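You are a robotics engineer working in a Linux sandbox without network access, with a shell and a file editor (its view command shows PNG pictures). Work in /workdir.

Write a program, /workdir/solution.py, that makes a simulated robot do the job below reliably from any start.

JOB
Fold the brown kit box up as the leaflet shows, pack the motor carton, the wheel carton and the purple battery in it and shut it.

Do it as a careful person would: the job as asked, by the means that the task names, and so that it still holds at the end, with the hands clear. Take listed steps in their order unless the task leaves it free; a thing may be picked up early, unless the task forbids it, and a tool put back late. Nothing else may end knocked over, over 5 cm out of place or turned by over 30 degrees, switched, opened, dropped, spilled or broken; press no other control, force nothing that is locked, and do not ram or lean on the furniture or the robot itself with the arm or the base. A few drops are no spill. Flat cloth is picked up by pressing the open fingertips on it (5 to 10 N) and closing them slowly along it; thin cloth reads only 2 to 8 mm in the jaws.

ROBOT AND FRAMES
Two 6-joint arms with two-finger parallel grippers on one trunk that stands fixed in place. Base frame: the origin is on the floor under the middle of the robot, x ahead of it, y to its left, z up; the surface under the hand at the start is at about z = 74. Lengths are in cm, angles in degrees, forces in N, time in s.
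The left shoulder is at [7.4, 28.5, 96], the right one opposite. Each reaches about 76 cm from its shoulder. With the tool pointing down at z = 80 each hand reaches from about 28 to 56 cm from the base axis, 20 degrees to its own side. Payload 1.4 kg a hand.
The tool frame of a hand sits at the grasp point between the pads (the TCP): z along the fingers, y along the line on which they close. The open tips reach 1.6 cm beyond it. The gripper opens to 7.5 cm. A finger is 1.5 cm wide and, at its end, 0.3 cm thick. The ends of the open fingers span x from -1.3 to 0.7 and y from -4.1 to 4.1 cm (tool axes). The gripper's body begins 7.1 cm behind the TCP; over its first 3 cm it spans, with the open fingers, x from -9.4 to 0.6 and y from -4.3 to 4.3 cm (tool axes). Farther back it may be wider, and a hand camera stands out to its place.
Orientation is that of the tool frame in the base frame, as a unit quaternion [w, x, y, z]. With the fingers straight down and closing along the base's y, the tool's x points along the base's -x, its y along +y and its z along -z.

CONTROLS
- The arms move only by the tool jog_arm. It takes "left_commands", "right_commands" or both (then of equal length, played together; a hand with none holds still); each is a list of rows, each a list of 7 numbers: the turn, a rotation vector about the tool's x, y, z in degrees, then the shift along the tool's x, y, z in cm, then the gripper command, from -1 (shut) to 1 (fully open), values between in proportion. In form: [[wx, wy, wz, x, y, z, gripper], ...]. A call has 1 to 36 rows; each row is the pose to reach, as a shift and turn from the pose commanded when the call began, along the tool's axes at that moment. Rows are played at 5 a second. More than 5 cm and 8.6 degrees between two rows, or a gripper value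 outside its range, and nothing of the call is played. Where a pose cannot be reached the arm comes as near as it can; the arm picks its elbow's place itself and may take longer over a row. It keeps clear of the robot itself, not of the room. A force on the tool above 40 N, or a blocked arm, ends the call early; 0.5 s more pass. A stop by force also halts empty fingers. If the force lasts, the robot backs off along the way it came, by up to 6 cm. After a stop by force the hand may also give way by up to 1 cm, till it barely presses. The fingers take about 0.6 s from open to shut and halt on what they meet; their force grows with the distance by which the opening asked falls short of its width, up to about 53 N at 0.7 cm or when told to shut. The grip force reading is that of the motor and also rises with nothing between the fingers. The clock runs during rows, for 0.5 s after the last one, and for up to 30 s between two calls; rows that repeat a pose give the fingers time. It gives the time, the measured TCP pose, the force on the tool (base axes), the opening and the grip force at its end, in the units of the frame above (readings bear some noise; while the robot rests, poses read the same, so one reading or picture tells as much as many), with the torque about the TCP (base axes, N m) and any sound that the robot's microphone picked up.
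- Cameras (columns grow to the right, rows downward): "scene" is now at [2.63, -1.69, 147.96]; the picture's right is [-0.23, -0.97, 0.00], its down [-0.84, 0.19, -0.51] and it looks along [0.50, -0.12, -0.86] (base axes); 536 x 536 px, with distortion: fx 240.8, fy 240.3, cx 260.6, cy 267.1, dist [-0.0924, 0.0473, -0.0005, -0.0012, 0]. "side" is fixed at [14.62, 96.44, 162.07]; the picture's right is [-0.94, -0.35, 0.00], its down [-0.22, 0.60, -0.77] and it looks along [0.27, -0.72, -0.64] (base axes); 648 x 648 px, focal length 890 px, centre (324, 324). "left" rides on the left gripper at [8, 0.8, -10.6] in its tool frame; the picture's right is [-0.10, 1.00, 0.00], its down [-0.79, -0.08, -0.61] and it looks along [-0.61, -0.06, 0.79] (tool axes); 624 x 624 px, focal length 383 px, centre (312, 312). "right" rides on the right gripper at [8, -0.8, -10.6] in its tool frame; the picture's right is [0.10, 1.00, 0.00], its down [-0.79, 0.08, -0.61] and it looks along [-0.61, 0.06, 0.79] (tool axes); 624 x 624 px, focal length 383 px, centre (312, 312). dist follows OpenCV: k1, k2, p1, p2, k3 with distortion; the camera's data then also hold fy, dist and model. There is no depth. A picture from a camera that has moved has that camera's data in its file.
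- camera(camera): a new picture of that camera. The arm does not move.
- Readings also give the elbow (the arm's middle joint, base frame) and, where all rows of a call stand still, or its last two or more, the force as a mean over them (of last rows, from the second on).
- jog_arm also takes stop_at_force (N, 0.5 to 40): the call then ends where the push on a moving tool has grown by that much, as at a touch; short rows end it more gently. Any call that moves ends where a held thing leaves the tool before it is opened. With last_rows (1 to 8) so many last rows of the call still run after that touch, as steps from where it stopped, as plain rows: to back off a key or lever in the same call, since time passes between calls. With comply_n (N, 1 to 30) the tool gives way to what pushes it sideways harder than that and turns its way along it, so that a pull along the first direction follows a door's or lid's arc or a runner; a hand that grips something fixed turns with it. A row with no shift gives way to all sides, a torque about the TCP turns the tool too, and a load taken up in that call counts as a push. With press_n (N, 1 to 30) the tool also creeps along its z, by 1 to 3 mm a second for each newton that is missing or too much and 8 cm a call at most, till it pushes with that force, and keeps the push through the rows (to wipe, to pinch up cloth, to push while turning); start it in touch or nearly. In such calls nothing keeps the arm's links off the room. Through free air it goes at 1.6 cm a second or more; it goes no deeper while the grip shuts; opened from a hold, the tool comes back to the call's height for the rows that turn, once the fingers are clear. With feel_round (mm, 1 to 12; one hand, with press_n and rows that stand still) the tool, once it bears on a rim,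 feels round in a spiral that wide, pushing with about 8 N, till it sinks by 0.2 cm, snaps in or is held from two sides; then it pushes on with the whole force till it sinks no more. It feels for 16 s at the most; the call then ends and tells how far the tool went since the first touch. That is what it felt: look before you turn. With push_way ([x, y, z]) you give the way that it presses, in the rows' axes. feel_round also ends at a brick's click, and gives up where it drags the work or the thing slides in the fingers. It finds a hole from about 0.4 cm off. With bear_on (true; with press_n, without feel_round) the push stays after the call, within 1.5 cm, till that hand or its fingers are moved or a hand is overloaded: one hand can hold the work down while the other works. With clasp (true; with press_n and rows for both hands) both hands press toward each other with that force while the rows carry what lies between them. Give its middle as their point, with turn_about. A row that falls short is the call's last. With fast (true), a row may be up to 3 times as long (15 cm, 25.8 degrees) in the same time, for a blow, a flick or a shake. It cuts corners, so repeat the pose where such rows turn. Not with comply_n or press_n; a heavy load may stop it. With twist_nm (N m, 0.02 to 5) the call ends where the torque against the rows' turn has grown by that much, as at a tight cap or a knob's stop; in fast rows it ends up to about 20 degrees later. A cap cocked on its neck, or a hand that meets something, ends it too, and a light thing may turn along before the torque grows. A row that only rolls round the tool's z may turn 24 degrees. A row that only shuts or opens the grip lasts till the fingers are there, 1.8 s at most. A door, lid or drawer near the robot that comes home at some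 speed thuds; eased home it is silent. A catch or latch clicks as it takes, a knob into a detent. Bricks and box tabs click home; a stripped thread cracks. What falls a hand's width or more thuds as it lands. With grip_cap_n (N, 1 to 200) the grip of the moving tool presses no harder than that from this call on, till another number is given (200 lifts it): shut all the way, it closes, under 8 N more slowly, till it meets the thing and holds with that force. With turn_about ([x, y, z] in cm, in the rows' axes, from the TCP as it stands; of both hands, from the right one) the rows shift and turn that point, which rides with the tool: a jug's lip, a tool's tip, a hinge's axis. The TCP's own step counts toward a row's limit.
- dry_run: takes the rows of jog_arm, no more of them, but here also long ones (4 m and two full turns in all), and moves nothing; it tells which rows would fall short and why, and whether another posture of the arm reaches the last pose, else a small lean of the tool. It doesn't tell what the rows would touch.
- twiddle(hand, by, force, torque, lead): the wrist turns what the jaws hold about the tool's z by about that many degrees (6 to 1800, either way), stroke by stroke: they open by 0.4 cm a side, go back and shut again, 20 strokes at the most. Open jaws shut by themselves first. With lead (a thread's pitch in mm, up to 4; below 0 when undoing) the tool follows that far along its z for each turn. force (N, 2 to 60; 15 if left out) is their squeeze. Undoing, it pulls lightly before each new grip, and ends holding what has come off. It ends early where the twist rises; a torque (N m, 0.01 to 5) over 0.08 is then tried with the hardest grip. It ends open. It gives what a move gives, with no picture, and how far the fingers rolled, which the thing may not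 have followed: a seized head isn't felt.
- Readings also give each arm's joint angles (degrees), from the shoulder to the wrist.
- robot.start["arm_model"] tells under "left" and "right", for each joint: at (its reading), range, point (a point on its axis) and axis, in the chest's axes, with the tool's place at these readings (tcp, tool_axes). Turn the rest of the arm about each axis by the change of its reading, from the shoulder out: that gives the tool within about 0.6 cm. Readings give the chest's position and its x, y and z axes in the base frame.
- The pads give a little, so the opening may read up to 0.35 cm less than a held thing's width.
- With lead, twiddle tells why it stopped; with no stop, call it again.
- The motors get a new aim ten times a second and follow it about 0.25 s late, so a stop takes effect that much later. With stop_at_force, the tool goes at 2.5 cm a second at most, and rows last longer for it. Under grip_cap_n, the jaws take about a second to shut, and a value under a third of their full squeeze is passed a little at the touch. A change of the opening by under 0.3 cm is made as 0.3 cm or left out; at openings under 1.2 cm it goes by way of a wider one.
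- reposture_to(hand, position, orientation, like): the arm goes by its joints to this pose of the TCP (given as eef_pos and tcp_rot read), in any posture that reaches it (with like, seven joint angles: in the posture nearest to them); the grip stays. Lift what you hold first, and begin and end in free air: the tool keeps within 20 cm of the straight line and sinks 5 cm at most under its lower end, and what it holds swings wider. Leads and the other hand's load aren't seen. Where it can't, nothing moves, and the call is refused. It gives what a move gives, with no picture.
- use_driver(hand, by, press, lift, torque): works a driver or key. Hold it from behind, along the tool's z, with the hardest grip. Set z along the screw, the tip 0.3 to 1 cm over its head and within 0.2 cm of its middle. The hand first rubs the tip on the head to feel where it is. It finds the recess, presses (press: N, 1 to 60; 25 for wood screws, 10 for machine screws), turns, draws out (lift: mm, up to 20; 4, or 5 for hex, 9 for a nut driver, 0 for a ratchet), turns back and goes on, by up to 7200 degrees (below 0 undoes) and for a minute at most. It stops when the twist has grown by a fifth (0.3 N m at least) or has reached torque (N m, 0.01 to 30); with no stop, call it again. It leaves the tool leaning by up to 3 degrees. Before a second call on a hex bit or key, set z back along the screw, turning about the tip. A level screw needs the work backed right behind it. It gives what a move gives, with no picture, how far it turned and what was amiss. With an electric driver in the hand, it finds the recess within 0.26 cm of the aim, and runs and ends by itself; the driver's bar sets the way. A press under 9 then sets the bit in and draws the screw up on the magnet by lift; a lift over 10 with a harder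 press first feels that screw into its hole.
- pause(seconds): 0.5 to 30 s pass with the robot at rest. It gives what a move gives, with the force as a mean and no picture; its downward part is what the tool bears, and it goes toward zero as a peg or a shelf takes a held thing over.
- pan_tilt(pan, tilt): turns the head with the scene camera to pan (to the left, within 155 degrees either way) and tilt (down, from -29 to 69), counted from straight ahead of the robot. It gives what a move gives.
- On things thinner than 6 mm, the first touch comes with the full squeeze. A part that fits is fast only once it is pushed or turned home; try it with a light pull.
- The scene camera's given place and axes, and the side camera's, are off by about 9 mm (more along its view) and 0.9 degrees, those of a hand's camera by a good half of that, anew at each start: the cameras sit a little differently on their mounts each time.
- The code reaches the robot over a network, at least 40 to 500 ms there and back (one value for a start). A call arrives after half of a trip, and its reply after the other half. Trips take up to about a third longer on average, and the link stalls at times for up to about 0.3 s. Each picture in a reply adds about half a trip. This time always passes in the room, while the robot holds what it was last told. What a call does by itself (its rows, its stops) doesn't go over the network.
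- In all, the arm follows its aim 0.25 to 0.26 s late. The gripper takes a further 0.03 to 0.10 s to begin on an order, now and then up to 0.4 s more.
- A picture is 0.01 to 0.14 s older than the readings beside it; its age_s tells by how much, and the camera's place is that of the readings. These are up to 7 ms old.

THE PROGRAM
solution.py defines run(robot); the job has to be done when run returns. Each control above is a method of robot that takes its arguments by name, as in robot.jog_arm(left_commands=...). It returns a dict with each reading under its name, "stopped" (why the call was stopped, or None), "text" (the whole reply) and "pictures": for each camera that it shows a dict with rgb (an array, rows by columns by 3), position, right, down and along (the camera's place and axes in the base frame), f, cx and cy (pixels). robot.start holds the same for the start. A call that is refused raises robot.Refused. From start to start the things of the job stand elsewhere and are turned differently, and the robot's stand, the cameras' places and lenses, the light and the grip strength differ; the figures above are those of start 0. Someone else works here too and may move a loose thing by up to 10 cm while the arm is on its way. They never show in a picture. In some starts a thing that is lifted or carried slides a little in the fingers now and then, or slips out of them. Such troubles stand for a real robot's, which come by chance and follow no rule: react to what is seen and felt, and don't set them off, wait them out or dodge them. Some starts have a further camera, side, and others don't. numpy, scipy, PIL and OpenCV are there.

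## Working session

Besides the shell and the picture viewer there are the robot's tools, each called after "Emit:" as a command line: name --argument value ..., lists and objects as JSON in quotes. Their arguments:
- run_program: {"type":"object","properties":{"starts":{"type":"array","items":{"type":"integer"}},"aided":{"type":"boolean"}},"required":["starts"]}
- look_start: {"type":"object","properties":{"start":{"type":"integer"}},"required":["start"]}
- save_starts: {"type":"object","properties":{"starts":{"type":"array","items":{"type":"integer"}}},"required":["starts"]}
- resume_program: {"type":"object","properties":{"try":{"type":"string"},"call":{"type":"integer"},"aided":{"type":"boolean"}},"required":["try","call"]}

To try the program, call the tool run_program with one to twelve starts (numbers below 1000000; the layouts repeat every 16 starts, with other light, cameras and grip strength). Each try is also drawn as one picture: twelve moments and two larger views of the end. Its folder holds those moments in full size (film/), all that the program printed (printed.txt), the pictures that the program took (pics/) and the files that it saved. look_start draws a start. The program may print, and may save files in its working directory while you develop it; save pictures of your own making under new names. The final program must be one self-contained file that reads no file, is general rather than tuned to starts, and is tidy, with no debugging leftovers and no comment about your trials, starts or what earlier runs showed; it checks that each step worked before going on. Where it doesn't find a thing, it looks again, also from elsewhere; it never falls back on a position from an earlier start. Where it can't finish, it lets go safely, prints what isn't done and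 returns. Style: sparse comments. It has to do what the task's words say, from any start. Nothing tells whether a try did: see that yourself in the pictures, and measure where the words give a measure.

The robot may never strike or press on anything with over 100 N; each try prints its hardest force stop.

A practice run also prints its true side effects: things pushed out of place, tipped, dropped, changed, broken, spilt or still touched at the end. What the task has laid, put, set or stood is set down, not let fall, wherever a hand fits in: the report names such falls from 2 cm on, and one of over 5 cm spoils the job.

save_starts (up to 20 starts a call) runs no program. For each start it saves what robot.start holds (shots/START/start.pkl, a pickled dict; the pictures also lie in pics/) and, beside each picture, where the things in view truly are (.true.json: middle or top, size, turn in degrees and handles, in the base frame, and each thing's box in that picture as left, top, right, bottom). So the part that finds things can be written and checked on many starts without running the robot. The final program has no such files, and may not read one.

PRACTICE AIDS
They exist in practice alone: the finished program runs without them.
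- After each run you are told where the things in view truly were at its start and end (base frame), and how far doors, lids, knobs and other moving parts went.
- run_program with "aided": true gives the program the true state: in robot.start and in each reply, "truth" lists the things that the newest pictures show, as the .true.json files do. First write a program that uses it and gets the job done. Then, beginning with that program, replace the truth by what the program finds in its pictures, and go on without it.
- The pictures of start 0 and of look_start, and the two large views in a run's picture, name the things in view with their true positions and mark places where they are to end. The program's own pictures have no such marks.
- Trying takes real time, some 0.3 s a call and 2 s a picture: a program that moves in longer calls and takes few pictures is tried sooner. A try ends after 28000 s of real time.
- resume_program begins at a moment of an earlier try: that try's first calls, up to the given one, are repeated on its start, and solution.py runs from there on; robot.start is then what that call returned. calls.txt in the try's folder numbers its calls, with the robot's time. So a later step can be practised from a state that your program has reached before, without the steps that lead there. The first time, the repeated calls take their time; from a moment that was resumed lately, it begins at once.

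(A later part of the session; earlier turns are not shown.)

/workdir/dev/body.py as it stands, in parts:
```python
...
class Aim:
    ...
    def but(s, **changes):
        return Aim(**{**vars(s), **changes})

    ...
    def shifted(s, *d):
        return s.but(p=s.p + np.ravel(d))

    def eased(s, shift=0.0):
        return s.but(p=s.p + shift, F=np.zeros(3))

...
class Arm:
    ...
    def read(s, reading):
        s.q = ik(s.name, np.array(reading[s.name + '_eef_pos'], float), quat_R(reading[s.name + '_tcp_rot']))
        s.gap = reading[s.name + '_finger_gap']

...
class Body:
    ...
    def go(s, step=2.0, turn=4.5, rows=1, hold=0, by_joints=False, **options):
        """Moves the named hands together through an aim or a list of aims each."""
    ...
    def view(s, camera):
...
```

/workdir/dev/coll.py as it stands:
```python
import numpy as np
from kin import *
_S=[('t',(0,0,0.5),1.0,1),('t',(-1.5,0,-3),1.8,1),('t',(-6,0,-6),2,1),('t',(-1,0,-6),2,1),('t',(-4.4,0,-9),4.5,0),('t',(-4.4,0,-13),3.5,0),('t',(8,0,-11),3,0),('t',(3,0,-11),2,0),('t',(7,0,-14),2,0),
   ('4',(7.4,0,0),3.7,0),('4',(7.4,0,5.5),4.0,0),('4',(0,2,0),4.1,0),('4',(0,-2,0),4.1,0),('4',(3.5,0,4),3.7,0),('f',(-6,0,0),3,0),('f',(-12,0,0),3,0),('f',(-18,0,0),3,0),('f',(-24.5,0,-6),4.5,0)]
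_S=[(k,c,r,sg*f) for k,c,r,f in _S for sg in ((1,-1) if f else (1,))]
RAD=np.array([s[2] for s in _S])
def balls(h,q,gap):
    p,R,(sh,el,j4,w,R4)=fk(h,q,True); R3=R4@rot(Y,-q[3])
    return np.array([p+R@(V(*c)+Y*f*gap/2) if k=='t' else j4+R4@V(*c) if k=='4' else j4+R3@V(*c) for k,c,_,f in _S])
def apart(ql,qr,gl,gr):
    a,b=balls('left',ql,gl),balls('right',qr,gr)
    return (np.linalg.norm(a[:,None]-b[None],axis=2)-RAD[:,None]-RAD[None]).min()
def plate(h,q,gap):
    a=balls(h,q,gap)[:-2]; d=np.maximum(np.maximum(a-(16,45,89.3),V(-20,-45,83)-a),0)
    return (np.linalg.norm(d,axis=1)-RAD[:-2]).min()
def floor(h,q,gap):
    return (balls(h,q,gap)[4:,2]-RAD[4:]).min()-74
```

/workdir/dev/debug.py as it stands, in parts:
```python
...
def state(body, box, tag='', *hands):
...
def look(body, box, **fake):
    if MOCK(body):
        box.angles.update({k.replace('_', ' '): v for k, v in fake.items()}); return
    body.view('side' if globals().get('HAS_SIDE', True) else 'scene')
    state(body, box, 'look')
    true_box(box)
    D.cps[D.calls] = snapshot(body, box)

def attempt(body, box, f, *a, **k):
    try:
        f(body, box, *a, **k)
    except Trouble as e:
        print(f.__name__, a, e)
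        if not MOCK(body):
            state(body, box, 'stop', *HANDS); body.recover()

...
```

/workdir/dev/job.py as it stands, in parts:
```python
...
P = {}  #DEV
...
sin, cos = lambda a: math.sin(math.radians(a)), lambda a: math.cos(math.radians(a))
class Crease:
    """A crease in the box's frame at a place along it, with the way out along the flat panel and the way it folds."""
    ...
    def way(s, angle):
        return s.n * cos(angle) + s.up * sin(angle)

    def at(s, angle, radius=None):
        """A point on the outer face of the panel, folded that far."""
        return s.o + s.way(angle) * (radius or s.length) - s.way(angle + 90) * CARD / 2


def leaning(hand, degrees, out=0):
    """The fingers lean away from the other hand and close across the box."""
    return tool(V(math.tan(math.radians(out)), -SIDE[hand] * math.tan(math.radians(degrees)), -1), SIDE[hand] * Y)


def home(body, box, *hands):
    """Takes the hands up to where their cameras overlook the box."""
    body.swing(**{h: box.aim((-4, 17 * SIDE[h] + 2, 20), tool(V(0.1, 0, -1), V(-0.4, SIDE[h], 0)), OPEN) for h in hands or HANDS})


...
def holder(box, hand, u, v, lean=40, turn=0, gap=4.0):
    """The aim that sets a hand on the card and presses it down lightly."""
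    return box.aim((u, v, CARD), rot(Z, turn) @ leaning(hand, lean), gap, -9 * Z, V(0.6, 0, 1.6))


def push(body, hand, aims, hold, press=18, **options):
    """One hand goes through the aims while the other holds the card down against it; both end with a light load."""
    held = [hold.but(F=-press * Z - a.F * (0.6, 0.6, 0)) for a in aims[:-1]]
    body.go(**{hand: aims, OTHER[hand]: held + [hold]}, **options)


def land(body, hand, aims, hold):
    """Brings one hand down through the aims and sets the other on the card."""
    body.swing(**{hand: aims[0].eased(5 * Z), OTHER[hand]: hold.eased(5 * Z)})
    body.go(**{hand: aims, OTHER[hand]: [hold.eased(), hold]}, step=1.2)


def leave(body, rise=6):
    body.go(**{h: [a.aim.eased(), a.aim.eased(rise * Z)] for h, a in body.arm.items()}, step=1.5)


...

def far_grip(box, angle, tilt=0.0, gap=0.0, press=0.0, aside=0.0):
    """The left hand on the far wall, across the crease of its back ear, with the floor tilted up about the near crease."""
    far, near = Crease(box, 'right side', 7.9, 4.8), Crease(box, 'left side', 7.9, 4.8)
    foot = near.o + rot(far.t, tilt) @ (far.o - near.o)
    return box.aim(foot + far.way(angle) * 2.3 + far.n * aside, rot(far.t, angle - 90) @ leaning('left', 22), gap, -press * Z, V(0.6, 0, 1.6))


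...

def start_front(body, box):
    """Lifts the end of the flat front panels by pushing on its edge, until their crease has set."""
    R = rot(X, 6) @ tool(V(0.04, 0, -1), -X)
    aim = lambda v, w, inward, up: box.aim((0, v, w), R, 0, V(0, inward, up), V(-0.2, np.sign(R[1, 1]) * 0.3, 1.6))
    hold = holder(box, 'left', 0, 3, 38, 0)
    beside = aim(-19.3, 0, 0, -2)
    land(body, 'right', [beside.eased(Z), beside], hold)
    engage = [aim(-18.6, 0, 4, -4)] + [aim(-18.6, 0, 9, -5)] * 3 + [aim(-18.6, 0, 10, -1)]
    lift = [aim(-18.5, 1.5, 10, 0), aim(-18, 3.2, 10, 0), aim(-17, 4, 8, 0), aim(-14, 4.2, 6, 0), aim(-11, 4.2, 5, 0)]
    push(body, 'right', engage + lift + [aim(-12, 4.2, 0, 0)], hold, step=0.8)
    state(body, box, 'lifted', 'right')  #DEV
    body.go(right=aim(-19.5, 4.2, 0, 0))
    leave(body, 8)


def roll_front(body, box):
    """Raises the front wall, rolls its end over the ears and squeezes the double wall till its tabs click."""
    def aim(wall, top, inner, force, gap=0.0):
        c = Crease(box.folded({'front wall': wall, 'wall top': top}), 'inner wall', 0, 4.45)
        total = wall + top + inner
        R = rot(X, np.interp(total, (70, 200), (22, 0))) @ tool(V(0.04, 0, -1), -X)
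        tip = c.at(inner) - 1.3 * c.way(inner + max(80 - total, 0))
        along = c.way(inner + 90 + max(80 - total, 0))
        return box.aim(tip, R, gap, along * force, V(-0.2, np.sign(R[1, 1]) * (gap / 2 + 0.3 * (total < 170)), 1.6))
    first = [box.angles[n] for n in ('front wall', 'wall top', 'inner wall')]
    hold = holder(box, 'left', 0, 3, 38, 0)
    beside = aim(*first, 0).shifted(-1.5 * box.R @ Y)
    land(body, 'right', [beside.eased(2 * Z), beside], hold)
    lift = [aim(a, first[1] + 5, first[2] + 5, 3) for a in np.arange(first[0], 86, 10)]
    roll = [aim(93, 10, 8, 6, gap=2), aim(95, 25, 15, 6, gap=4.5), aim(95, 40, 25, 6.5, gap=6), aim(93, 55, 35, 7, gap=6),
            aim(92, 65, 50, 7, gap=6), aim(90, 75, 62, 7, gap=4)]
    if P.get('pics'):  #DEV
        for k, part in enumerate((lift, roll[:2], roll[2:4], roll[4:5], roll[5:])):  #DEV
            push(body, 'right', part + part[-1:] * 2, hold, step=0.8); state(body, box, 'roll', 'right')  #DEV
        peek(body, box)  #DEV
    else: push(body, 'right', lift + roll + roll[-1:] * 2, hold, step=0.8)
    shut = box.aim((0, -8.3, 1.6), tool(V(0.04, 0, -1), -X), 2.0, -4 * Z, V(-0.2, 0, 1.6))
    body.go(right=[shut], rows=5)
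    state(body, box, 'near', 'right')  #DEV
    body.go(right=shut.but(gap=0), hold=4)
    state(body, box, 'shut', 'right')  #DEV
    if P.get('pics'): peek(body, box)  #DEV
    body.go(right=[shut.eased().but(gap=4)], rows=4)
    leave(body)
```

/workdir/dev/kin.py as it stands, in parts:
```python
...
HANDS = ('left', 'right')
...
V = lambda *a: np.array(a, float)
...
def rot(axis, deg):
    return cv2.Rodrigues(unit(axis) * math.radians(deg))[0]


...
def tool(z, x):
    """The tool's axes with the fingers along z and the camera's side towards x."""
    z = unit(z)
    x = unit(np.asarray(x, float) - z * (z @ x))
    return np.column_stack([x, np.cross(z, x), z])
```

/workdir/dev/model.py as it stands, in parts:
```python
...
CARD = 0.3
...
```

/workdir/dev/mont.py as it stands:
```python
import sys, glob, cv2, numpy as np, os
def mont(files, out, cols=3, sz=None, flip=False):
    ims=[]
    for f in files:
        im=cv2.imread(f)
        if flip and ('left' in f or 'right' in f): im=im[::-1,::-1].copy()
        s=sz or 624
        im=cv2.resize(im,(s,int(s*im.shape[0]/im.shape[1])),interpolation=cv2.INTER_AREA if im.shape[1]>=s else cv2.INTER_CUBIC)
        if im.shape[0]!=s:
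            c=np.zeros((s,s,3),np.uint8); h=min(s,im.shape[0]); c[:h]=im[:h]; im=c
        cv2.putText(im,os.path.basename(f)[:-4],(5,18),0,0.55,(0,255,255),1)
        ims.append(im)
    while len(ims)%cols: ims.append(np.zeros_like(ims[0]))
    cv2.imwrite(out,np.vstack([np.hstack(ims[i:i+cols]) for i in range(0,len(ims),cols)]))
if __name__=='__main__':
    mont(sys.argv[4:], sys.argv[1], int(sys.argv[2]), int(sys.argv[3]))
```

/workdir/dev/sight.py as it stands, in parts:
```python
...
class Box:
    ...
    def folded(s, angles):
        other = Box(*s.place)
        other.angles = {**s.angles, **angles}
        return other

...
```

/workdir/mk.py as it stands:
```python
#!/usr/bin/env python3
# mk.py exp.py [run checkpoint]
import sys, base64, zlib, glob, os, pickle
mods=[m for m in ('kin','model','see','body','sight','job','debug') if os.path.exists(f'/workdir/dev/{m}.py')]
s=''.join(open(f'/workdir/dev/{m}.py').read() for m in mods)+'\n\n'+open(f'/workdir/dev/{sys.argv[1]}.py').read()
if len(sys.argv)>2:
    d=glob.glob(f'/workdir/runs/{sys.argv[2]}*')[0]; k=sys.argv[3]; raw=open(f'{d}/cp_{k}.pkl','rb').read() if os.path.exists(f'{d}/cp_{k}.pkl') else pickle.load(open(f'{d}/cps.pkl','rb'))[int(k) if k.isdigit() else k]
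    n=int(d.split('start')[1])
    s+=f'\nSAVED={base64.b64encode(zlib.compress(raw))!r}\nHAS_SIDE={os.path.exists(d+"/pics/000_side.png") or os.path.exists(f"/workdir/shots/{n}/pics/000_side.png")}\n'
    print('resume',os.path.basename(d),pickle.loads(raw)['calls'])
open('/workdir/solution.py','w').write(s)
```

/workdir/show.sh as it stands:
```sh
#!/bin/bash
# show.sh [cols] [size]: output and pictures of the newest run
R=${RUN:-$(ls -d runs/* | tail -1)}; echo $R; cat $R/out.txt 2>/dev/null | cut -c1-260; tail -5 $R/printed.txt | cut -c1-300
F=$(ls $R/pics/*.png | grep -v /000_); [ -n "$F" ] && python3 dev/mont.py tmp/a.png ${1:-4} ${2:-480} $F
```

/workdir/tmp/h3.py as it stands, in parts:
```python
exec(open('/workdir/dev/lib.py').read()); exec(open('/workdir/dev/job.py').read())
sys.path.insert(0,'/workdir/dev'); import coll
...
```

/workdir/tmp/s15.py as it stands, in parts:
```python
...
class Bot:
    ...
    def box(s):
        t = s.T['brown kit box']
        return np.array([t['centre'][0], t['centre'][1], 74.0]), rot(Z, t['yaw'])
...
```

Emit:
resume_program --try "072_start11" --call 81 --aided true

```text
start 11: the program ran to its end; ended at 277 s after 24 calls; force stops 0; side effects: none; picture: runs/074_start11/film.png
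truly, at the start (base frame, cm): brown kit box middle [38.7, 5.2, 74.1], turned 9.0 degrees; motor carton middle [48.6, -21.8, 75.9], turned -85.0 degrees; brown kit box inside top [38.7, 5.4, 74.3], turned 9.0 degrees; wheel carton middle [41.2, -22.2, 75.6], turned -85.0 degrees; purple battery middle [33.7, -22.6, 75.2], turned -90.0 degrees; blue parts tray middle [41.2, -22.2, 74.6], turned -87.0 degrees; brown kit box inner wall middle [41.3, -11.1, 74.1], turned to 0.0 degrees (shut 90.0, open 0.0); brown kit box left side middle [27.3, 3.4, 74.1], turned to 0.0 degrees (shut 90.0, open 0.0); brown kit box left front ear middle [29.0, -7.7, 74.1], turned to -0.0 degrees (shut 90.0, open 0.0); brown kit box wall top middle [40.9, -8.4, 74.1], turned to -0.0 degrees (shut 90.0, open 0.0); brown kit box front wall middle [40.4, -5.7, 74.1], turned to -0.0 degrees (shut 90.0, open 0.0); brown kit box left back ear middle [25.6, 14.3, 74.1], turned to 0.0 degrees (shut 90.0, open 0.0); brown kit box back wall middle [37.0, 16.2, 74.1], turned to -0.0 degrees (shut 90.0, open 0.0); brown kit box right front ear middle [51.9, -4.1, 74.1], turned to -0.0 degrees (shut 90.0, open 0.0); brown kit box left lid wing middle [24.9, 25.3, 74.1], turned to 0.0 degrees (shut 90.0, open 0.0); brown kit box right side middle [50.1, 7.0, 74.1], turned to 0.0 degrees (shut 90.0, open 0.0)
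truly, at the end (base frame, cm): brown kit box middle [38.4, 9.6, 74.2], turned -3.0 degrees; motor carton middle [48.6, -21.8, 75.9], turned -85.0 degrees; brown kit box inside top [38.4, 9.8, 74.3], turned -3.0 degrees; wheel carton middle [41.2, -22.2, 75.6], turned -85.0 degrees; purple battery middle [33.7, -22.6, 75.2], turned -90.0 degrees; brown kit box inner wall middle [37.6, -6.0, 76.3], turned to 3.8 degrees (shut 90.0, open 0.0); brown kit box back wall middle [39.0, 20.7, 74.2], turned to 0.2 degrees (shut 90.0, open 0.0); brown kit box right side middle [48.4, 9.1, 76.4], turned to 68.3 degrees (shut 90.0, open 0.0); brown kit box left side middle [28.4, 10.2, 76.4], turned to 68.6 degrees (shut 90.0, open 0.0); brown kit box wall top middle [37.7, -4.1, 74.4], turned to 41.6 degrees (shut 90.0, open 0.0); brown kit box right back ear middle [49.1, 20.1, 76.4], turned to -1.3 degrees (shut 90.0, open 0.0); brown kit box left back ear middle [28.9, 21.2, 76.3], turned to -3.6 degrees (shut 90.0, open 0.0); brown kit box left front ear middle [30.6, 1.1, 77.4], turned to 78.2 degrees (shut 90.0, open 0.0); brown kit box front wall middle [37.8, -1.4, 74.2], turned to -0.0 degrees (shut 90.0, open 0.0); brown kit box right front ear middle [47.7, -2.2, 76.4], turned to 2.3 degrees (shut 90.0, open 0.0); blue parts tray middle [41.2, -22.2, 74.6], turned -87.0 degrees
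truly, parts that move: brown kit box inner wall turns from 90 (shut) to 0 (open) degrees: 0 at the start, 0 to 4.6 on the way, 3.8 at the end; brown kit box left side turns from 90 (shut) to 0 (open) degrees: 0 at the start, 0 to 68.6 on the way, 68.6 at the end; brown kit box left front ear turns from 90 (shut) to 0 (open) degrees: -0 at the start, -0 to 78.6 on the way, 78.2 at the end; brown kit box wall top turns from 90 (shut) to 0 (open) degrees: -0 at the start, -0.1 to 47.5 on the way, 41.6 at the end; brown kit box front wall turns from 90 (shut) to 0 (open) degrees: -0 at the start, -0.1 to 1 on the way, -0 at the end; brown kit box left back ear turns from 90 (shut) to 0 (open) degrees: 0 at the start, -3.6 to 0 on the way, -3.6 at the end; brown kit box back wall turns from 90 (shut) to 0 (open) degrees: -0 at the start, -0 to 0.2 on the way, 0.2 at the end; brown kit box right front ear turns from 90 (shut) to 0 (open) degrees: -0 at the start, -4.2 to 2.5 on the way, 2.3 at the end
```

```bash
cd /workdir && ./show.sh 3 500
```

```text
runs/074_start11
[84 227s] ear: box -0.1 -0.1 0.1 y-1 t0 | RFE 2 RS 117 LS 69 RBE -1 LBE -4 LFE 78 | r 7.4,-8.1,3.9 e 2.1,1.1,0.8 F -2,-2,0 g 0.0/40
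[87 230s] look: box -2.5 0.2 0.2 y-7 t0 | RFE 2 RS 79 RBE -1 LS 69 LBE -4 LFE 78
[90 244s] lifted: box 0.0 0.0 0.1 y0 t0 | IW 4 FW 1 WT 47 LFE 78 RFE 2 LS 69 RS 68 LBE -4 RBE -1 | r 0.4,-11.4,4.2 e 0.4,0.6,-0.0 F -0,-1,-0 g 0.0/41
[93 248s] look: box 0.0 0.0 0.2 y0 t0 | IW 3 RS 68 LS 69 RBE -1 WT 42 LBE -4 LFE 78 RFE 2
[96 258s] lifted: box 0.0 -0.1 0.1 y0 t0 | IW 4 FW 1 WT 47 LFE 78 RFE 2 LS 69 RS 68 LBE -4 RBE -1 | r 0.4,-11.4,4.2 e 0.4,0.6,-0.0 F -0,-1,1 g 0.0/42
[99 262s] look: box 0.0 -0.1 0.2 y0 t0 | IW 4 RS 68 LS 69 RBE -1 WT 41 LBE -4 LFE 78 RFE 2
[102 273s] lifted: box 0.0 0.0 0.1 y0 t0 | IW 5 FW 1 WT 48 LFE 78 RFE 2 LS 69 RS 68 LBE -4 RBE -1 | r 0.2,-11.4,4.1 e 0.2,0.6,-0.1 F -0,-1,2 g 0.0/41
[105 277s] look: box 0.0 0.0 0.2 y0 t0 | IW 4 RS 68 LS 69 WT 42 RBE -1 LBE -4 LFE 78 RFE 2
```

```bash
cd /workdir && python3 - <<'E'
s=open('dev/job.py').read()
a=s.index('def far_grip'); b=s.index('def start_front')
s=s[:a]+'''def wall_grip(box, side, angle, v=7.9, lean=22, tilt=0.0):
    """The left hand shut on a side wall, with the floor tilted up about the near crease."""
    wall, near = Crease(box, side + ' side', v, 4.8), Crease(box, 'left side', v, 4.8)
    foot = near.o + rot(wall.t, tilt) @ (wall.o - near.o)
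    return box.aim(foot + wall.way(angle) * 2.3, rot(wall.t, angle - 90) @ leaning('left', lean), 0, -2 * Z, V(0.6, 0, 1.6))


def take_wall(body, box, side, angle, **where):
    grip, out = wall_grip(box, side, angle, **where), 4.8 * cos(box.angles[side + ' side'])
    around = grip.eased((out / 2 - 2.3 * cos(angle) - 0.2) * box.R @ Crease(box, side + ' side', 0, 0).n).but(gap=abs(out) + 3.5)
    body.swing(left=around.shifted(6 * Z))
    body.go(left=around, step=1)
    body.go(left=grip.but(gap=1.6), rows=6)
    for _ in range(4):
        body.go(left=grip, hold=2)
        if body.arm['left'].gap < 0.4:
            break
    state(body, box, 'pinched', 'left')  #DEV
    return grip


def let_go(body, hand, gap=3.0):
    aim = body.arm[hand].aim.eased()
    body.go(**{hand: [aim, aim.but(gap=gap), aim.but(gap=gap), aim.but(gap=gap).shifted(-6 * aim.R[:, 2])]}, rows=2)


def start_near_side(body, box, tilt=70):
    """Holds the near wall on the table and swings the rest of the blank up about its crease."""
    hold = box.aim((-10.9, -3, CARD), leaning('right', 20, 12), 0, -15 * Z, V(0.6, 0, 1.6))
    take_wall(body, box, 'right', 90)
    body.swing(right=hold.eased(5 * Z))
    body.go(right=[hold.eased(), hold.but(F=-9 * Z)], step=1.2)
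    swing = [wall_grip(box, 'right', 90 + t / 3, tilt=t).eased() for t in np.linspace(0, tilt, 8)]
    body.go(left=swing, right=hold, hold=4)
    state(body, box, 'tilted', *HANDS)  #DEV
    body.go(left=swing[:2:-1], right=hold)
    body.go(right=[hold.eased(), hold.eased(V(-2, -3, 5))], step=1.2)
    body.go(left=swing[2::-1])
    state(body, box, 'down', *HANDS)  #DEV


def overfold_far_side(body, box, top=145):
    """Folds the far wall well past upright; the grip across the ear's crease keeps the ear flat."""
    body.go(left=[wall_grip(box, 'right', a).but(F=-6 * Z) for a in np.linspace(95, top, 6)], hold=5)
    state(body, box, 'over', 'left')  #DEV
    body.go(left=[wall_grip(box, 'right', a) for a in (120, 100, 80)], rows=2)
    let_go(body, 'left')


def swing_ear(body, box, name, top=168):
    """Swings an ear in over the floor with a shut hand, well past square so that it stays there."""
    hand = 'right' if 'front' in name else 'left'
    first = box.angles[name]
    c = Crease(box, name, 0, 4.2)
    c.o = c.o + c.t * (2.0 - c.o[2]) / c.t[2]
    R = leaning(hand, 28)

    def aim(a, push=1.5, clear=0.0):
        towards = c.way(a + 90)
        reach = max((R @ V(x, y, 0)) @ towards for x in (0.6, -1.6) for y in (0.6, -0.6))
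        return box.aim(c.at(a) - towards * (reach + clear), R, 0, towards * push, V(0, 0, 1.6))
    beside = aim(first, 0, 2.0)
    body.swing(**{hand: beside.shifted(7 * Z)})
    body.go(**{hand: beside}, step=1.2)
    body.go(**{hand: [aim(a) for a in np.r_[np.arange(first, top, 12), top, top, top]]}, step=1.2)
    state(body, box, 'ear', hand)  #DEV
    body.go(**{hand: [aim(a, 0) for a in np.linspace(top, 75, 5)] + [aim(75, 0).shifted(7 * Z)]}, step=1.5)


def fold_front_ear(body, box, side):
    take_wall(body, box, side, 82, v=3, lean=32)
    swing_ear(body, box.folded({side + ' side': 82}), side + ' front ear')
    let_go(body, 'left')


'''+s[b:]
open('dev/job.py','w').write(s)
E
cat > dev/e39.py <<'E'
def exp(body, box):
    P.update(pics=1)
    for side in ('right', 'left'):
        home(body, box)
        attempt(body, box, fold_front_ear, side); look(body, box, **{side + '_front_ear': 85})
    if min(box.angles[s + ' front ear'] for s in HANDS) < 60: return
    for k in range(3):
        attempt(body, box, start_front); look(body, box, front_wall=30)
        if box.angles['front wall'] > 10: break
    else: return
    attempt(body, box, roll_front); look(body, box)
E
./mk.py e39 072 71 && python3 dev/mock.py 11
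```

```text
resume 072_start11 71
mock ok 97
  near swing_ear:891:right front ear arms/sent/plate/table/joint/endlag [ 1.2 -0.8 25.2  6.1 36.3 -2.3]
  near swing_ear:893:right front ear arms/sent/plate/table/joint/endlag [ 1.2 -0.3 25.1  6.1 37.5 -1.9]
  near swing_ear:891:left front ear arms/sent/plate/table/joint/endlag [ 1.2 -0.1  8.9  6.1 29.6 -1.5]
  near swing_ear:893:left front ear arms/sent/plate/table/joint/endlag [ 1.2  0.2  8.9  6.1 29.6 -1.8]
```

```bash
cd /workdir && sed -i "s/take_wall(body, box, side, 82, v=3, lean=32)/take_wall(body, box, side, 82, v=5.5, lean=32)/; s/    R = leaning(hand, 28)$/    R = leaning(hand, 31)/" dev/job.py && ./mk.py e39 072 71 && python3 dev/mock.py 11
```

```text
resume 072_start11 71
mock ok 97
```

Emit:
resume_program --try "072_start11" --call 71 --aided true

```text
start 11: the program ran to its end; ended at 297 s after 40 calls; force stops 0; side effects: none; picture: runs/075_start11/film.png
truly, at the start (base frame, cm): brown kit box middle [38.7, 5.2, 74.1], turned 9.0 degrees; motor carton middle [48.6, -21.8, 75.9], turned -85.0 degrees; brown kit box inside top [38.7, 5.4, 74.3], turned 9.0 degrees; wheel carton middle [41.2, -22.2, 75.6], turned -85.0 degrees; purple battery middle [33.7, -22.6, 75.2], turned -90.0 degrees; blue parts tray middle [41.2, -22.2, 74.6], turned -87.0 degrees; brown kit box inner wall middle [41.3, -11.1, 74.1], turned to 0.0 degrees (shut 90.0, open 0.0); brown kit box left side middle [27.3, 3.4, 74.1], turned to 0.0 degrees (shut 90.0, open 0.0); brown kit box left front ear middle [29.0, -7.7, 74.1], turned to -0.0 degrees (shut 90.0, open 0.0); brown kit box wall top middle [40.9, -8.4, 74.1], turned to -0.0 degrees (shut 90.0, open 0.0); brown kit box front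 wall middle [40.4, -5.7, 74.1], turned to -0.0 degrees (shut 90.0, open 0.0); brown kit box left back ear middle [25.6, 14.3, 74.1], turned to 0.0 degrees (shut 90.0, open 0.0); brown kit box back wall middle [37.0, 16.2, 74.1], turned to -0.0 degrees (shut 90.0, open 0.0); brown kit box right front ear middle [51.9, -4.1, 74.1], turned to -0.0 degrees (shut 90.0, open 0.0); brown kit box left lid wing middle [24.9, 25.3, 74.1], turned to 0.0 degrees (shut 90.0, open 0.0); brown kit box right side middle [50.1, 7.0, 74.1], turned to 0.0 degrees (shut 90.0, open 0.0)
truly, at the end (base frame, cm): brown kit box middle [41.9, 10.6, 74.2], turned 2.0 degrees; motor carton middle [48.6, -21.8, 75.9], turned -85.0 degrees; brown kit box inside top [41.9, 10.8, 74.3], turned 2.0 degrees; wheel carton middle [41.2, -22.2, 75.6], turned -85.0 degrees; purple battery middle [33.7, -22.6, 75.2], turned -90.0 degrees; brown kit box right side middle [51.5, 10.9, 76.5], turned to 79.3 degrees (shut 90.0, open 0.0); brown kit box inner wall middle [42.4, -5.0, 76.3], turned to 0.0 degrees (shut 90.0, open 0.0); brown kit box back wall middle [41.5, 21.7, 74.2], turned to 0.1 degrees (shut 90.0, open 0.0); brown kit box left side middle [32.1, 10.3, 76.5], turned to 74.0 degrees (shut 90.0, open 0.0); brown kit box right back ear middle [51.2, 21.9, 76.5], turned to -1.6 degrees (shut 90.0, open 0.0); brown kit box wall top middle [42.3, -3.1, 74.4], turned to 43.8 degrees (shut 90.0, open 0.0); brown kit box right front ear middle [48.9, 2.6, 77.1], turned to 91.6 degrees (shut 90.0, open 0.0); brown kit box left back ear middle [31.6, 21.3, 76.4], turned to -3.6 degrees (shut 90.0, open 0.0); brown kit box left front ear middle [35.1, 2.1, 77.3], turned to 90.6 degrees (shut 90.0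, open 0.0); brown kit box front wall middle [42.2, -0.5, 74.2], turned to -0.0 degrees (shut 90.0, open 0.0); blue parts tray middle [41.2, -22.2, 74.6], turned -87.0 degrees
truly, parts that move: brown kit box inner wall turns from 90 (shut) to 0 (open) degrees: 0 at the start, -0.1 to 1.1 on the way, 0 at the end; brown kit box left side turns from 90 (shut) to 0 (open) degrees: 0 at the start, 0 to 132.1 on the way, 74 at the end; brown kit box left front ear turns from 90 (shut) to 0 (open) degrees: -0 at the start, -3.7 to 171.1 on the way, 90.6 at the end; brown kit box wall top turns from 90 (shut) to 0 (open) degrees: -0 at the start, -0 to 50.5 on the way, 43.8 at the end; brown kit box front wall turns from 90 (shut) to 0 (open) degrees: -0 at the start, -0 to 0.6 on the way, -0 at the end; brown kit box left back ear turns from 90 (shut) to 0 (open) degrees: 0 at the start, -3.6 to 0.1 on the way, -3.6 at the end; brown kit box back wall turns from 90 (shut) to 0 (open) degrees: -0 at the start, -0.8 to 0.2 on the way, 0.1 at the end; brown kit box right front ear turns from 90 (shut) to 0 (open) degrees: -0 at the start, -4.2 to 172 on the way, 91.6 at the end
```

```bash
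cd /workdir && ./show.sh 3 500
```

```text
runs/075_start11
[76 209s] pinched: box -0.1 0.1 0.2 y-1 t0 | RS 81 RBE -2 RFE -4 LS 74 LBE -4 LFE -4 | l 9.2,5.5,1.9 e -0.3,-0.0,-0.5 F 0,0,-1 g 0.2/53
[79 217s] ear: box 0.2 0.6 0.1 y0 t0 | RFE 172 RS 82 RBE -2 LS 74 | r 8.5,-4.3,2.8 e 0.9,0.0,0.6 F 1,1,-2 g 0.0/40
[82 224s] look: box 0.2 0.6 0.1 y-1 t0 | RBE -2 RFE 92 RS 80 LFE -4
[87 234s] pinched: box -0.1 -0.4 0.2 y-1 t0 | LBE -4 LS 82 LLW 1 LFE -4 RBE -2 RS 79 RFE 92 | l -9.7,5.5,2.0 e -0.2,0.0,-0.4 F -0,1,0 g 0.2/53
[90 243s] ear: box 0.2 0.1 0.2 y0 t0 | LFE 171 LBE -4 LS 83 FW 1 BW -1 RFE 92 LLW 1 RS 79 | r -8.5,-4.5,1.8 e -0.8,-0.2,-0.5 F -1,1,-1 g 0.0/41
[93 249s] look: box 0.8 0.3 0.2 y-1 t0 | LBE -4 LFE 91 LS 74 RFE 92 LLW 1 RS 79
[96 263s] lifted: box 0.0 0.0 0.1 y0 t0 | WT 50 RFE 92 LFE 91 LS 74 RS 79 LBE -4 RBE -2 | r 0.1,-11.6,4.0 e 0.1,0.4,-0.2 F -0,-1,2 g 0.0/41
[99 267s] look: box 0.0 0.0 0.2 y0 t0 | RS 79 LS 74 RBE -2 WT 44 RFE 92 LBE -4 LFE 91
[102 278s] lifted: box 0.0 0.0 0.1 y0 t0 | IW 1 WT 50 RFE 92 LFE 91 RS 79 LS 74 RBE -2 LBE -4 | r 0.1,-11.7,3.9 e 0.1,0.3,-0.3 F -1,-1,0 g 0.0/40
[105 282s] look: box 0.0 0.0 0.2 y0 t0 | RS 79 LS 74 RBE -2 WT 43 RFE 92 LBE -4 LFE 91
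[108 293s] lifted: box 0.0 0.0 0.1 y0 t0 | IW 1 WT 50 RFE 92 LFE 91 RS 79 LS 74 RBE -2 LBE -4 | r 0.3,-11.6,4.3 e 0.3,0.4,0.1 F -0,-0,-1 g 0.0/41
[111 297s] look: box 0.0 0.0 0.2 y0 t0 | RS 79 LS 74 RBE -2 WT 44 RFE 92 LBE -4 LFE 91
```

```bash
cd /workdir && cat > dev/e40.py <<'E'
def exp(body, box):
    R = rot(X, 6) @ tool(V(0.04, 0, -1), -X)
    aim = lambda v, w, inward, up: box.aim((0, v, w), R, 0, V(0, inward, up), V(-0.2, np.sign(R[1, 1]) * 0.3, 1.6))
    hold = holder(box, 'left', 0, 3, 38, 0)
    beside = aim(-19.3, 0, 0, -2)
    land(body, 'right', [beside.eased(Z), beside], hold)
    push(body, 'right', [aim(-18.6, 0, 4, -4)] + [aim(-18.6, 0, 8, -5)] * 3 + [aim(-18.6, 0, 7, -1)], hold, step=1)
    for v, w, n, t in ((-18.55, 1, 7, 0), (-18.4, 2, 7, 0.5), (-18.1, 3, 6, 0.5), (-17.6, 4, 6, 0.5), (-17, 5, 5, 0.5), (-16, 6.2, 4, 0.5), (-14.5, 7.5, 3, 0.5), (-12, 8.5, 3, 0.5)):
        push(body, 'right', [aim(v, w, n, t)] * 2, hold, step=0.6)
        state(body, box, f'{w} {n}', 'right')
    body.go(right=aim(-19, 6, 0, 0)); leave(body); look(body, box)
E
./mk.py e40 075 93 && python3 dev/mock.py 11
```

```text
resume 075_start11 93
mock ok 33
```

Emit:
resume_program --try "075_start11" --call 93 --aided true

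```text
start 11: the program ran to its end; ended at 281 s after 14 calls; force stops 0; side effects: none; picture: runs/076_start11/film.png
truly, at the start (base frame, cm): brown kit box middle [38.7, 5.2, 74.1], turned 9.0 degrees; motor carton middle [48.6, -21.8, 75.9], turned -85.0 degrees; brown kit box inside top [38.7, 5.4, 74.3], turned 9.0 degrees; wheel carton middle [41.2, -22.2, 75.6], turned -85.0 degrees; purple battery middle [33.7, -22.6, 75.2], turned -90.0 degrees; blue parts tray middle [41.2, -22.2, 74.6], turned -87.0 degrees; brown kit box inner wall middle [41.3, -11.1, 74.1], turned to 0.0 degrees (shut 90.0, open 0.0); brown kit box left side middle [27.3, 3.4, 74.1], turned to 0.0 degrees (shut 90.0, open 0.0); brown kit box left front ear middle [29.0, -7.7, 74.1], turned to -0.0 degrees (shut 90.0, open 0.0); brown kit box wall top middle [40.9, -8.4, 74.1], turned to -0.0 degrees (shut 90.0, open 0.0); brown kit box front wall middle [40.4, -5.7, 74.1], turned to -0.0 degrees (shut 90.0, open 0.0); brown kit box left back ear middle [25.6, 14.3, 74.1], turned to 0.0 degrees (shut 90.0, open 0.0); brown kit box back wall middle [37.0, 16.2, 74.1], turned to -0.0 degrees (shut 90.0, open 0.0); brown kit box right front ear middle [51.9, -4.1, 74.1], turned to -0.0 degrees (shut 90.0, open 0.0); brown kit box left lid wing middle [24.9, 25.3, 74.1], turned to 0.0 degrees (shut 90.0, open 0.0); brown kit box right side middle [50.1, 7.0, 74.1], turned to 0.0 degrees (shut 90.0, open 0.0)
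truly, at the end (base frame, cm): brown kit box middle [41.9, 10.7, 74.1], turned 2.0 degrees; motor carton middle [48.6, -21.8, 75.9], turned -85.0 degrees; brown kit box inside top [41.9, 10.9, 74.3], turned 2.0 degrees; wheel carton middle [41.2, -22.2, 75.6], turned -85.0 degrees; purple battery middle [33.7, -22.6, 75.2], turned -90.0 degrees; brown kit box inner wall middle [42.4, -4.6, 78.3], turned to 1.3 degrees (shut 90.0, open 0.0); brown kit box back wall middle [41.5, 21.8, 74.2], turned to 0.1 degrees (shut 90.0, open 0.0); brown kit box right side middle [51.5, 11.0, 76.5], turned to 79.3 degrees (shut 90.0, open 0.0); brown kit box left side middle [32.1, 10.4, 76.5], turned to 74.0 degrees (shut 90.0, open 0.0); brown kit box wall top middle [42.3, -2.4, 76.8], turned to 1.2 degrees (shut 90.0, open 0.0); brown kit box right back ear middle [51.2, 22.0, 76.5], turned to -1.6 degrees (shut 90.0, open 0.0); brown kit box right front ear middle [48.9, 2.7, 77.1], turned to 91.6 degrees (shut 90.0, open 0.0); brown kit box left back ear middle [31.6, 21.4, 76.4], turned to -3.6 degrees (shut 90.0, open 0.0); brown kit box left front ear middle [35.2, 2.2, 77.3], turned to 90.6 degrees (shut 90.0, open 0.0); brown kit box front wall middle [42.2, 0.0, 75.4], turned to 31.1 degrees (shut 90.0, open 0.0); blue parts tray middle [41.2, -22.2, 74.6], turned -87.0 degrees
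truly, parts that move: brown kit box inner wall turns from 90 (shut) to 0 (open) degrees: 0 at the start, 0 to 10.2 on the way, 1.3 at the end; brown kit box left side turns from 90 (shut) to 0 (open) degrees: 0 at the start, 0 to 82.7 on the way, 74 at the end; brown kit box left front ear turns from 90 (shut) to 0 (open) degrees: -0 at the start, -3.7 to 171.1 on the way, 90.6 at the end; brown kit box wall top turns from 90 (shut) to 0 (open) degrees: -0 at the start, -0 to 11.5 on the way, 1.2 at the end; brown kit box front wall turns from 90 (shut) to 0 (open) degrees: -0 at the start, -0 to 65.9 on the way, 31.1 at the end; brown kit box left back ear turns from 90 (shut) to 0 (open) degrees: 0 at the start, -3.6 to 0 on the way, -3.6 at the end; brown kit box back wall turns from 90 (shut) to 0 (open) degrees: -0 at the start, -0.8 to 0.1 on the way, 0.1 at the end; brown kit box right front ear turns from 90 (shut) to 0 (open) degrees: -0 at the start, -4.2 to 172 on the way, 91.6 at the end
```

```bash
cd /workdir && ./show.sh 3 500
```

```text
runs/076_start11
[97 262s] 1 7: box 0.0 0.1 0.1 y0 t0 | IW 1 WT 2 FW 3 LS 74 RS 79 LBE -4 RBE -2 RFE 92 LFE 91 | r -0.4,-18.8,0.5 e -0.4,-0.3,-0.5 F 1,8,0 g 0.0/40
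[98 264s] 2 7: box 0.0 0.1 0.1 y0 t0 | IW 5 WT 5 FW 7 LS 74 RS 79 LBE -4 RBE -2 RFE 92 LFE 91 | r -0.4,-18.6,1.8 e -0.4,-0.2,-0.2 F 1,7,0 g 0.0/41
[99 266s] 3 6: box 0.0 0.1 0.1 y0 t0 | IW 6 WT 7 FW 10 LS 74 RS 79 LBE -4 RBE -2 RFE 92 LFE 91 | r -0.3,-18.4,2.6 e -0.3,-0.3,-0.4 F 0,7,-0 g 0.0/41
[100 268s] 4 6: box 0.0 0.1 0.1 y0 t0 | IW 10 WT 11 FW 14 LS 74 RS 79 RFE 92 LFE 91 LBE -4 RBE -2 | r -0.3,-17.9,3.8 e -0.3,-0.3,-0.2 F -0,6,-0 g 0.0/41
[101 271s] 5 5: box 0.0 0.1 0.1 y0 t0 | IW 10 WT 12 FW 20 LS 74 RS 79 RFE 92 LFE 91 LBE -4 RBE -2 | r -0.3,-17.3,4.9 e -0.3,-0.3,-0.1 F 0,6,-2 g 0.0/41
[102 273s] 6.2 4: box 0.0 0.1 0.1 y0 t0 | IW 10 WT 12 FW 30 LS 74 RS 79 RFE 92 LFE 91 LBE -4 RBE -2 | r -0.2,-16.3,6.4 e -0.2,-0.3,0.2 F 0,5,-2 g 0.0/41
[103 275s] 7.5 3: box 0.0 0.1 0.1 y0 t0 | IW 10 WT 11 FW 46 LS 74 RS 79 RFE 92 LFE 91 LBE -4 RBE -2 | r 0.0,-14.3,7.9 e 0.0,0.2,0.4 F 0,3,-0 g 0.0/41
[104 278s] 8.5 3: box 0.0 0.1 0.1 y0 t0 | IW 9 WT 10 FW 66 LS 74 RS 79 RFE 92 LFE 91 LBE -4 RBE -2 | r 0.1,-11.4,9.3 e 0.1,0.6,0.8 F 1,2,0 g 0.0/41
[107 281s] look: box 0.0 0.1 0.1 y0 t0 | IW 1 RS 79 LS 74 WT 1 RBE -2 RFE 92 LBE -4 LFE 91 FW 31
```

```bash
cd /workdir && python3 - <<'E'
s=open('dev/job.py').read()
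a=s.index("    engage = [aim(-18.6, 0, 4, -4)]"); b=s.index('def roll_front')
s=s[:a]+'''    engage = [aim(-18.6, 0, 4, -4)] + [aim(-18.6, 0, 8, -5)] * 3 + [aim(-18.6, 0, 7, -1)]
    lift = [aim(*row, 0.5) for row in ((-18.4, 2, 7), (-18.1, 3, 6), (-17, 5, 5), (-16, 6.2, 4), (-14.5, 7.3, 3), (-12, 8.0, 3))]
    push(body, 'right', engage + lift + [aim(-13, 7.5, 0, 0)], hold, step=0.6)
    state(body, box, 'lifted', 'right')  #DEV
    body.go(right=aim(-19.5, 5, 0, 0))
    leave(body)


'''+s[b:]
open('dev/job.py','w').write(s)
E
cat > dev/e40.py <<'E'
def exp(body, box):
    P.update(pics=1)
    attempt(body, box, roll_front); look(body, box)
    home(body, box); body.view('left'); body.view('right')
E
./mk.py e40 076 107 && python3 dev/mock.py 11
```

```text
resume 076_start11 107
mock ok 31
```

Emit:
resume_program --try "076_start11" --call 107 --aided true

```text
start 11: the program ran to its end; ended at 312 s after 17 calls; force stops 0; side effects: none; picture: runs/077_start11/film.png
truly, at the start (base frame, cm): brown kit box middle [38.7, 5.2, 74.1], turned 9.0 degrees; motor carton middle [48.6, -21.8, 75.9], turned -85.0 degrees; brown kit box inside top [38.7, 5.4, 74.3], turned 9.0 degrees; wheel carton middle [41.2, -22.2, 75.6], turned -85.0 degrees; purple battery middle [33.7, -22.6, 75.2], turned -90.0 degrees; blue parts tray middle [41.2, -22.2, 74.6], turned -87.0 degrees; brown kit box inner wall middle [41.3, -11.1, 74.1], turned to 0.0 degrees (shut 90.0, open 0.0); brown kit box left side middle [27.3, 3.4, 74.1], turned to 0.0 degrees (shut 90.0, open 0.0); brown kit box left front ear middle [29.0, -7.7, 74.1], turned to -0.0 degrees (shut 90.0, open 0.0); brown kit box wall top middle [40.9, -8.4, 74.1], turned to -0.0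 degrees (shut 90.0, open 0.0); brown kit box front wall middle [40.4, -5.7, 74.1], turned to -0.0 degrees (shut 90.0, open 0.0); brown kit box left back ear middle [25.6, 14.3, 74.1], turned to 0.0 degrees (shut 90.0, open 0.0); brown kit box back wall middle [37.0, 16.2, 74.1], turned to -0.0 degrees (shut 90.0, open 0.0); brown kit box right front ear middle [51.9, -4.1, 74.1], turned to -0.0 degrees (shut 90.0, open 0.0); brown kit box left lid wing middle [24.9, 25.3, 74.1], turned to 0.0 degrees (shut 90.0, open 0.0); brown kit box right side middle [50.1, 7.0, 74.1], turned to 0.0 degrees (shut 90.0, open 0.0)
truly, at the end (base frame, cm): brown kit box middle [41.9, 14.1, 74.2], turned 4.0 degrees; motor carton middle [48.6, -21.8, 75.9], turned -85.0 degrees; brown kit box inside top [41.9, 14.3, 74.3], turned 4.0 degrees; wheel carton middle [41.2, -22.2, 75.6], turned -85.0 degrees; purple battery middle [33.7, -22.6, 75.2], turned -90.0 degrees; brown kit box inner wall middle [42.8, 0.5, 80.2], turned to 1.4 degrees (shut 90.0, open 0.0); brown kit box wall top middle [42.7, 2.1, 78.0], turned to 4.4 degrees (shut 90.0, open 0.0); brown kit box left front ear middle [35.5, 5.4, 77.3], turned to 90.5 degrees (shut 90.0, open 0.0); brown kit box front wall middle [42.6, 3.9, 76.0], turned to 48.1 degrees (shut 90.0, open 0.0); brown kit box left back ear middle [31.2, 24.5, 76.4], turned to -3.5 degrees (shut 90.0, open 0.0); brown kit box lid middle [40.5, 35.7, 74.1], turned to 0.0 degrees (shut 90.0, open 0.0); brown kit box right front ear middle [49.3, 6.4, 77.1], turned to 91.7 degrees (shut 90.0, open 0.0); brown kit box left lid wing middle [30.0, 35.3, 74.2], turned to 1.2 degrees (shut 90.0, open 0.0); brown kit box back wall middle [41.2, 25.2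, 74.1], turned to -0.0 degrees (shut 90.0, open 0.0); brown kit box right back ear middle [50.9, 25.8, 76.5], turned to -1.6 degrees (shut 90.0, open 0.0); brown kit box left side middle [32.1, 13.5, 76.5], turned to 73.2 degrees (shut 90.0, open 0.0)
truly, parts that move: brown kit box inner wall turns from 90 (shut) to 0 (open) degrees: 0 at the start, -1.3 to 10.2 on the way, 1.4 at the end; brown kit box left side turns from 90 (shut) to 0 (open) degrees: 0 at the start, 0 to 74.1 on the way, 73.2 at the end; brown kit box left front ear turns from 90 (shut) to 0 (open) degrees: -0 at the start, -0 to 91.1 on the way, 90.5 at the end; brown kit box wall top turns from 90 (shut) to 0 (open) degrees: -0 at the start, -0 to 11.5 on the way, 4.4 at the end; brown kit box front wall turns from 90 (shut) to 0 (open) degrees: -0 at the start, -0 to 90.8 on the way, 48.1 at the end; brown kit box left back ear turns from 90 (shut) to 0 (open) degrees: 0 at the start, -3.6 to 0 on the way, -3.5 at the end; brown kit box back wall turns from 90 (shut) to 0 (open) degrees: -0 at the start, -0.2 to 0.4 on the way, -0 at the end; brown kit box right front ear turns from 90 (shut) to 0 (open) degrees: -0 at the start, -0 to 92 on the way, 91.7 at the end
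```

```bash
cd /workdir && ./show.sh 3 500
```

```text
runs/077_start11
[110 290s] roll: box 0.0 0.0 0.1 y0 t0 | IW 4 WT 5 FW 89 RFE 92 LS 74 RS 79 LFE 91 LBE -4 RBE -2 | r 0.5,-8.3,9.3 e 0.5,1.1,0.5 F -0,2,-1 g 0.0/41
[111 293s] roll: box 0.0 0.0 0.1 y0 t0 | IW 2 WT 4 FW 84 RFE 92 LFE 91 LS 73 RS 78 LBE -4 RBE -2 | r 0.2,-4.8,7.1 e 0.2,1.0,-0.7 F -1,2,-1 g 4.5/1
[112 296s] roll: box 0.0 0.0 0.1 y0 t0 | WT 4 FW 64 IW 2 LFE 91 RFE 92 LS 73 RS 78 LBE -4 RBE -2 | r -0.5,-7.0,2.4 e -0.5,-2.4,-2.9 F -1,1,-3 g 6.0/0
[113 298s] roll: box 0.0 0.0 0.1 y0 t0 | WT 4 FW 57 IW 2 LFE 91 RFE 92 LS 73 RS 78 LBE -4 RBE -2 | r -0.6,-8.9,1.3 e -0.6,-3.9,-2.6 F -0,0,-1 g 6.0/0
[114 301s] roll: box 0.0 0.0 0.1 y0 t0 | WT 10 FW 56 IW 8 LFE 91 RFE 92 LS 73 RS 78 LBE -4 RBE -2 | r -0.4,-10.1,1.9 e -0.4,-4.4,-1.0 F -0,-0,-4 g 3.9/3
[115 301s] peek: box 0.0 0.0 0.1 y0 t0 | WT 10 FW 56 IW 8 LFE 91 RFE 92 LS 73 RS 78 LBE -4 RBE -2
[116 303s] near: box 0.0 0.0 0.1 y0 t0 | FW 69 WT 11 IW 7 RFE 92 LFE 91 LS 73 RS 78 LBE -4 RBE -2 | r -0.2,-10.3,1.9 e -0.2,-2.0,0.3 F 0,3,-6 g 1.9/1
[117 304s] shut: box 0.1 -0.1 0.1 y0 t0 | WT 3 FW 91 IW -1 RFE 92 LFE 91 LS 73 RS 78 LBE -4 RBE -2 | r 0.1,-8.9,2.3 e 0.1,-0.6,0.7 F 0,1,-7 g 0.2/53
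[118 304s] peek: box 0.1 -0.1 0.1 y0 t0 | WT 3 FW 91 IW -1 RFE 92 LFE 91 LS 73 RS 78 LBE -4 RBE -2
[121 308s] look: box 0.2 3.4 0.2 y2 t0 | IW 2 WT 5 FW 55 LFE 90 RFE 92 RS 78 LS 73 RBE -2 LBE -4
```

```bash
cd /workdir && python3 - <<'E'
s=open('dev/job.py').read()
s=s.replace("tip = c.at(inner) - 1.3 * c.way(inner + max(80 - total, 0))","tip = c.at(inner) - np.interp(total, (40, 80, 180, 230), (1.5, 2.2, 2.0, 1.5)) * c.way(inner + max(80 - total, 0))")
a=s.index("    roll = [aim(93, 10, 8"); b=s.index("    if P.get('pics'):  #DEV\n        for k")
s=s[:a]+'''    roll = [aim(92, 10, 8, 4, gap=2), aim(92, 25, 15, 4.5, gap=4.5), aim(92, 40, 25, 4.5, gap=5), aim(90, 55, 35, 4.5, gap=5),
            aim(90, 65, 50, 5, gap=4.5), aim(90, 75, 62, 5, gap=3.6)]
'''+s[b:]
open('dev/job.py','w').write(s)
E
./mk.py e40 076 107 && python3 dev/mock.py 11
```

```text
resume 076_start11 107
mock ok 31
```

Emit:
resume_program --try "076_start11" --call 107 --aided true

```text
start 11: the program ran to its end; ended at 312 s after 17 calls; force stops 0; side effects: none; picture: runs/078_start11/film.png
truly, at the start (base frame, cm): brown kit box middle [38.7, 5.2, 74.1], turned 9.0 degrees; motor carton middle [48.6, -21.8, 75.9], turned -85.0 degrees; brown kit box inside top [38.7, 5.4, 74.3], turned 9.0 degrees; wheel carton middle [41.2, -22.2, 75.6], turned -85.0 degrees; purple battery middle [33.7, -22.6, 75.2], turned -90.0 degrees; blue parts tray middle [41.2, -22.2, 74.6], turned -87.0 degrees; brown kit box inner wall middle [41.3, -11.1, 74.1], turned to 0.0 degrees (shut 90.0, open 0.0); brown kit box left side middle [27.3, 3.4, 74.1], turned to 0.0 degrees (shut 90.0, open 0.0); brown kit box left front ear middle [29.0, -7.7, 74.1], turned to -0.0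 degrees (shut 90.0, open 0.0); brown kit box wall top middle [40.9, -8.4, 74.1], turned to -0.0 degrees (shut 90.0, open 0.0); brown kit box front wall middle [40.4, -5.7, 74.1], turned to -0.0 degrees (shut 90.0, open 0.0); brown kit box left back ear middle [25.6, 14.3, 74.1], turned to 0.0 degrees (shut 90.0, open 0.0); brown kit box back wall middle [37.0, 16.2, 74.1], turned to -0.0 degrees (shut 90.0, open 0.0); brown kit box right front ear middle [51.9, -4.1, 74.1], turned to -0.0 degrees (shut 90.0, open 0.0); brown kit box left lid wing middle [24.9, 25.3, 74.1], turned to 0.0 degrees (shut 90.0, open 0.0); brown kit box right side middle [50.1, 7.0, 74.1], turned to 0.0 degrees (shut 90.0, open 0.0)
truly, at the end (base frame, cm): brown kit box middle [41.8, 10.9, 74.1], turned 2.0 degrees; motor carton middle [48.6, -21.8, 75.9], turned -85.0 degrees; brown kit box inside top [41.8, 11.0, 74.3], turned 2.0 degrees; wheel carton middle [41.2, -22.2, 75.6], turned -85.0 degrees; purple battery middle [33.7, -22.6, 75.2], turned -90.0 degrees; brown kit box inner wall middle [42.2, 0.0, 81.1], turned to 0.9 degrees (shut 90.0, open 0.0); brown kit box wall top middle [42.2, -0.5, 78.4], turned to 43.8 degrees (shut 90.0, open 0.0); brown kit box left front ear middle [35.1, 2.4, 77.3], turned to 90.7 degrees (shut 90.0, open 0.0); brown kit box front wall middle [42.1, 0.8, 76.1], turned to 55.3 degrees (shut 90.0, open 0.0); brown kit box left back ear middle [31.6, 21.6, 76.4], turned to -3.5 degrees (shut 90.0, open 0.0); brown kit box lid middle [41.2, 32.5, 74.1], turned to 0.0 degrees (shut 90.0, open 0.0); brown kit box right front ear middle [48.8, 2.8, 77.0], turned to 92.0 degrees (shut 90.0, open 0.0); brown kit box left lid wing middle [30.7, 32.5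, 74.2], turned to 1.2 degrees (shut 90.0, open 0.0); brown kit box back wall middle [41.5, 21.9, 74.1], turned to 0.0 degrees (shut 90.0, open 0.0); brown kit box right back ear middle [51.2, 22.2, 76.5], turned to -1.6 degrees (shut 90.0, open 0.0); brown kit box left side middle [32.0, 10.6, 76.5], turned to 74.0 degrees (shut 90.0, open 0.0)
truly, parts that move: brown kit box inner wall turns from 90 (shut) to 0 (open) degrees: 0 at the start, 0 to 13.7 on the way, 0.9 at the end; brown kit box left side turns from 90 (shut) to 0 (open) degrees: 0 at the start, 0 to 83.1 on the way, 74 at the end; brown kit box left front ear turns from 90 (shut) to 0 (open) degrees: -0 at the start, -0 to 133.3 on the way, 90.7 at the end; brown kit box wall top turns from 90 (shut) to 0 (open) degrees: -0 at the start, -0 to 81.1 on the way, 43.8 at the end; brown kit box front wall turns from 90 (shut) to 0 (open) degrees: -0 at the start, -0 to 97.7 on the way, 55.3 at the end; brown kit box left back ear turns from 90 (shut) to 0 (open) degrees: 0 at the start, -3.6 to 0 on the way, -3.5 at the end; brown kit box back wall turns from 90 (shut) to 0 (open) degrees: -0 at the start, -0 to 0.1 on the way, 0 at the end; brown kit box right front ear turns from 90 (shut) to 0 (open) degrees: -0 at the start, -0 to 136.8 on the way, 92 at the end
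```

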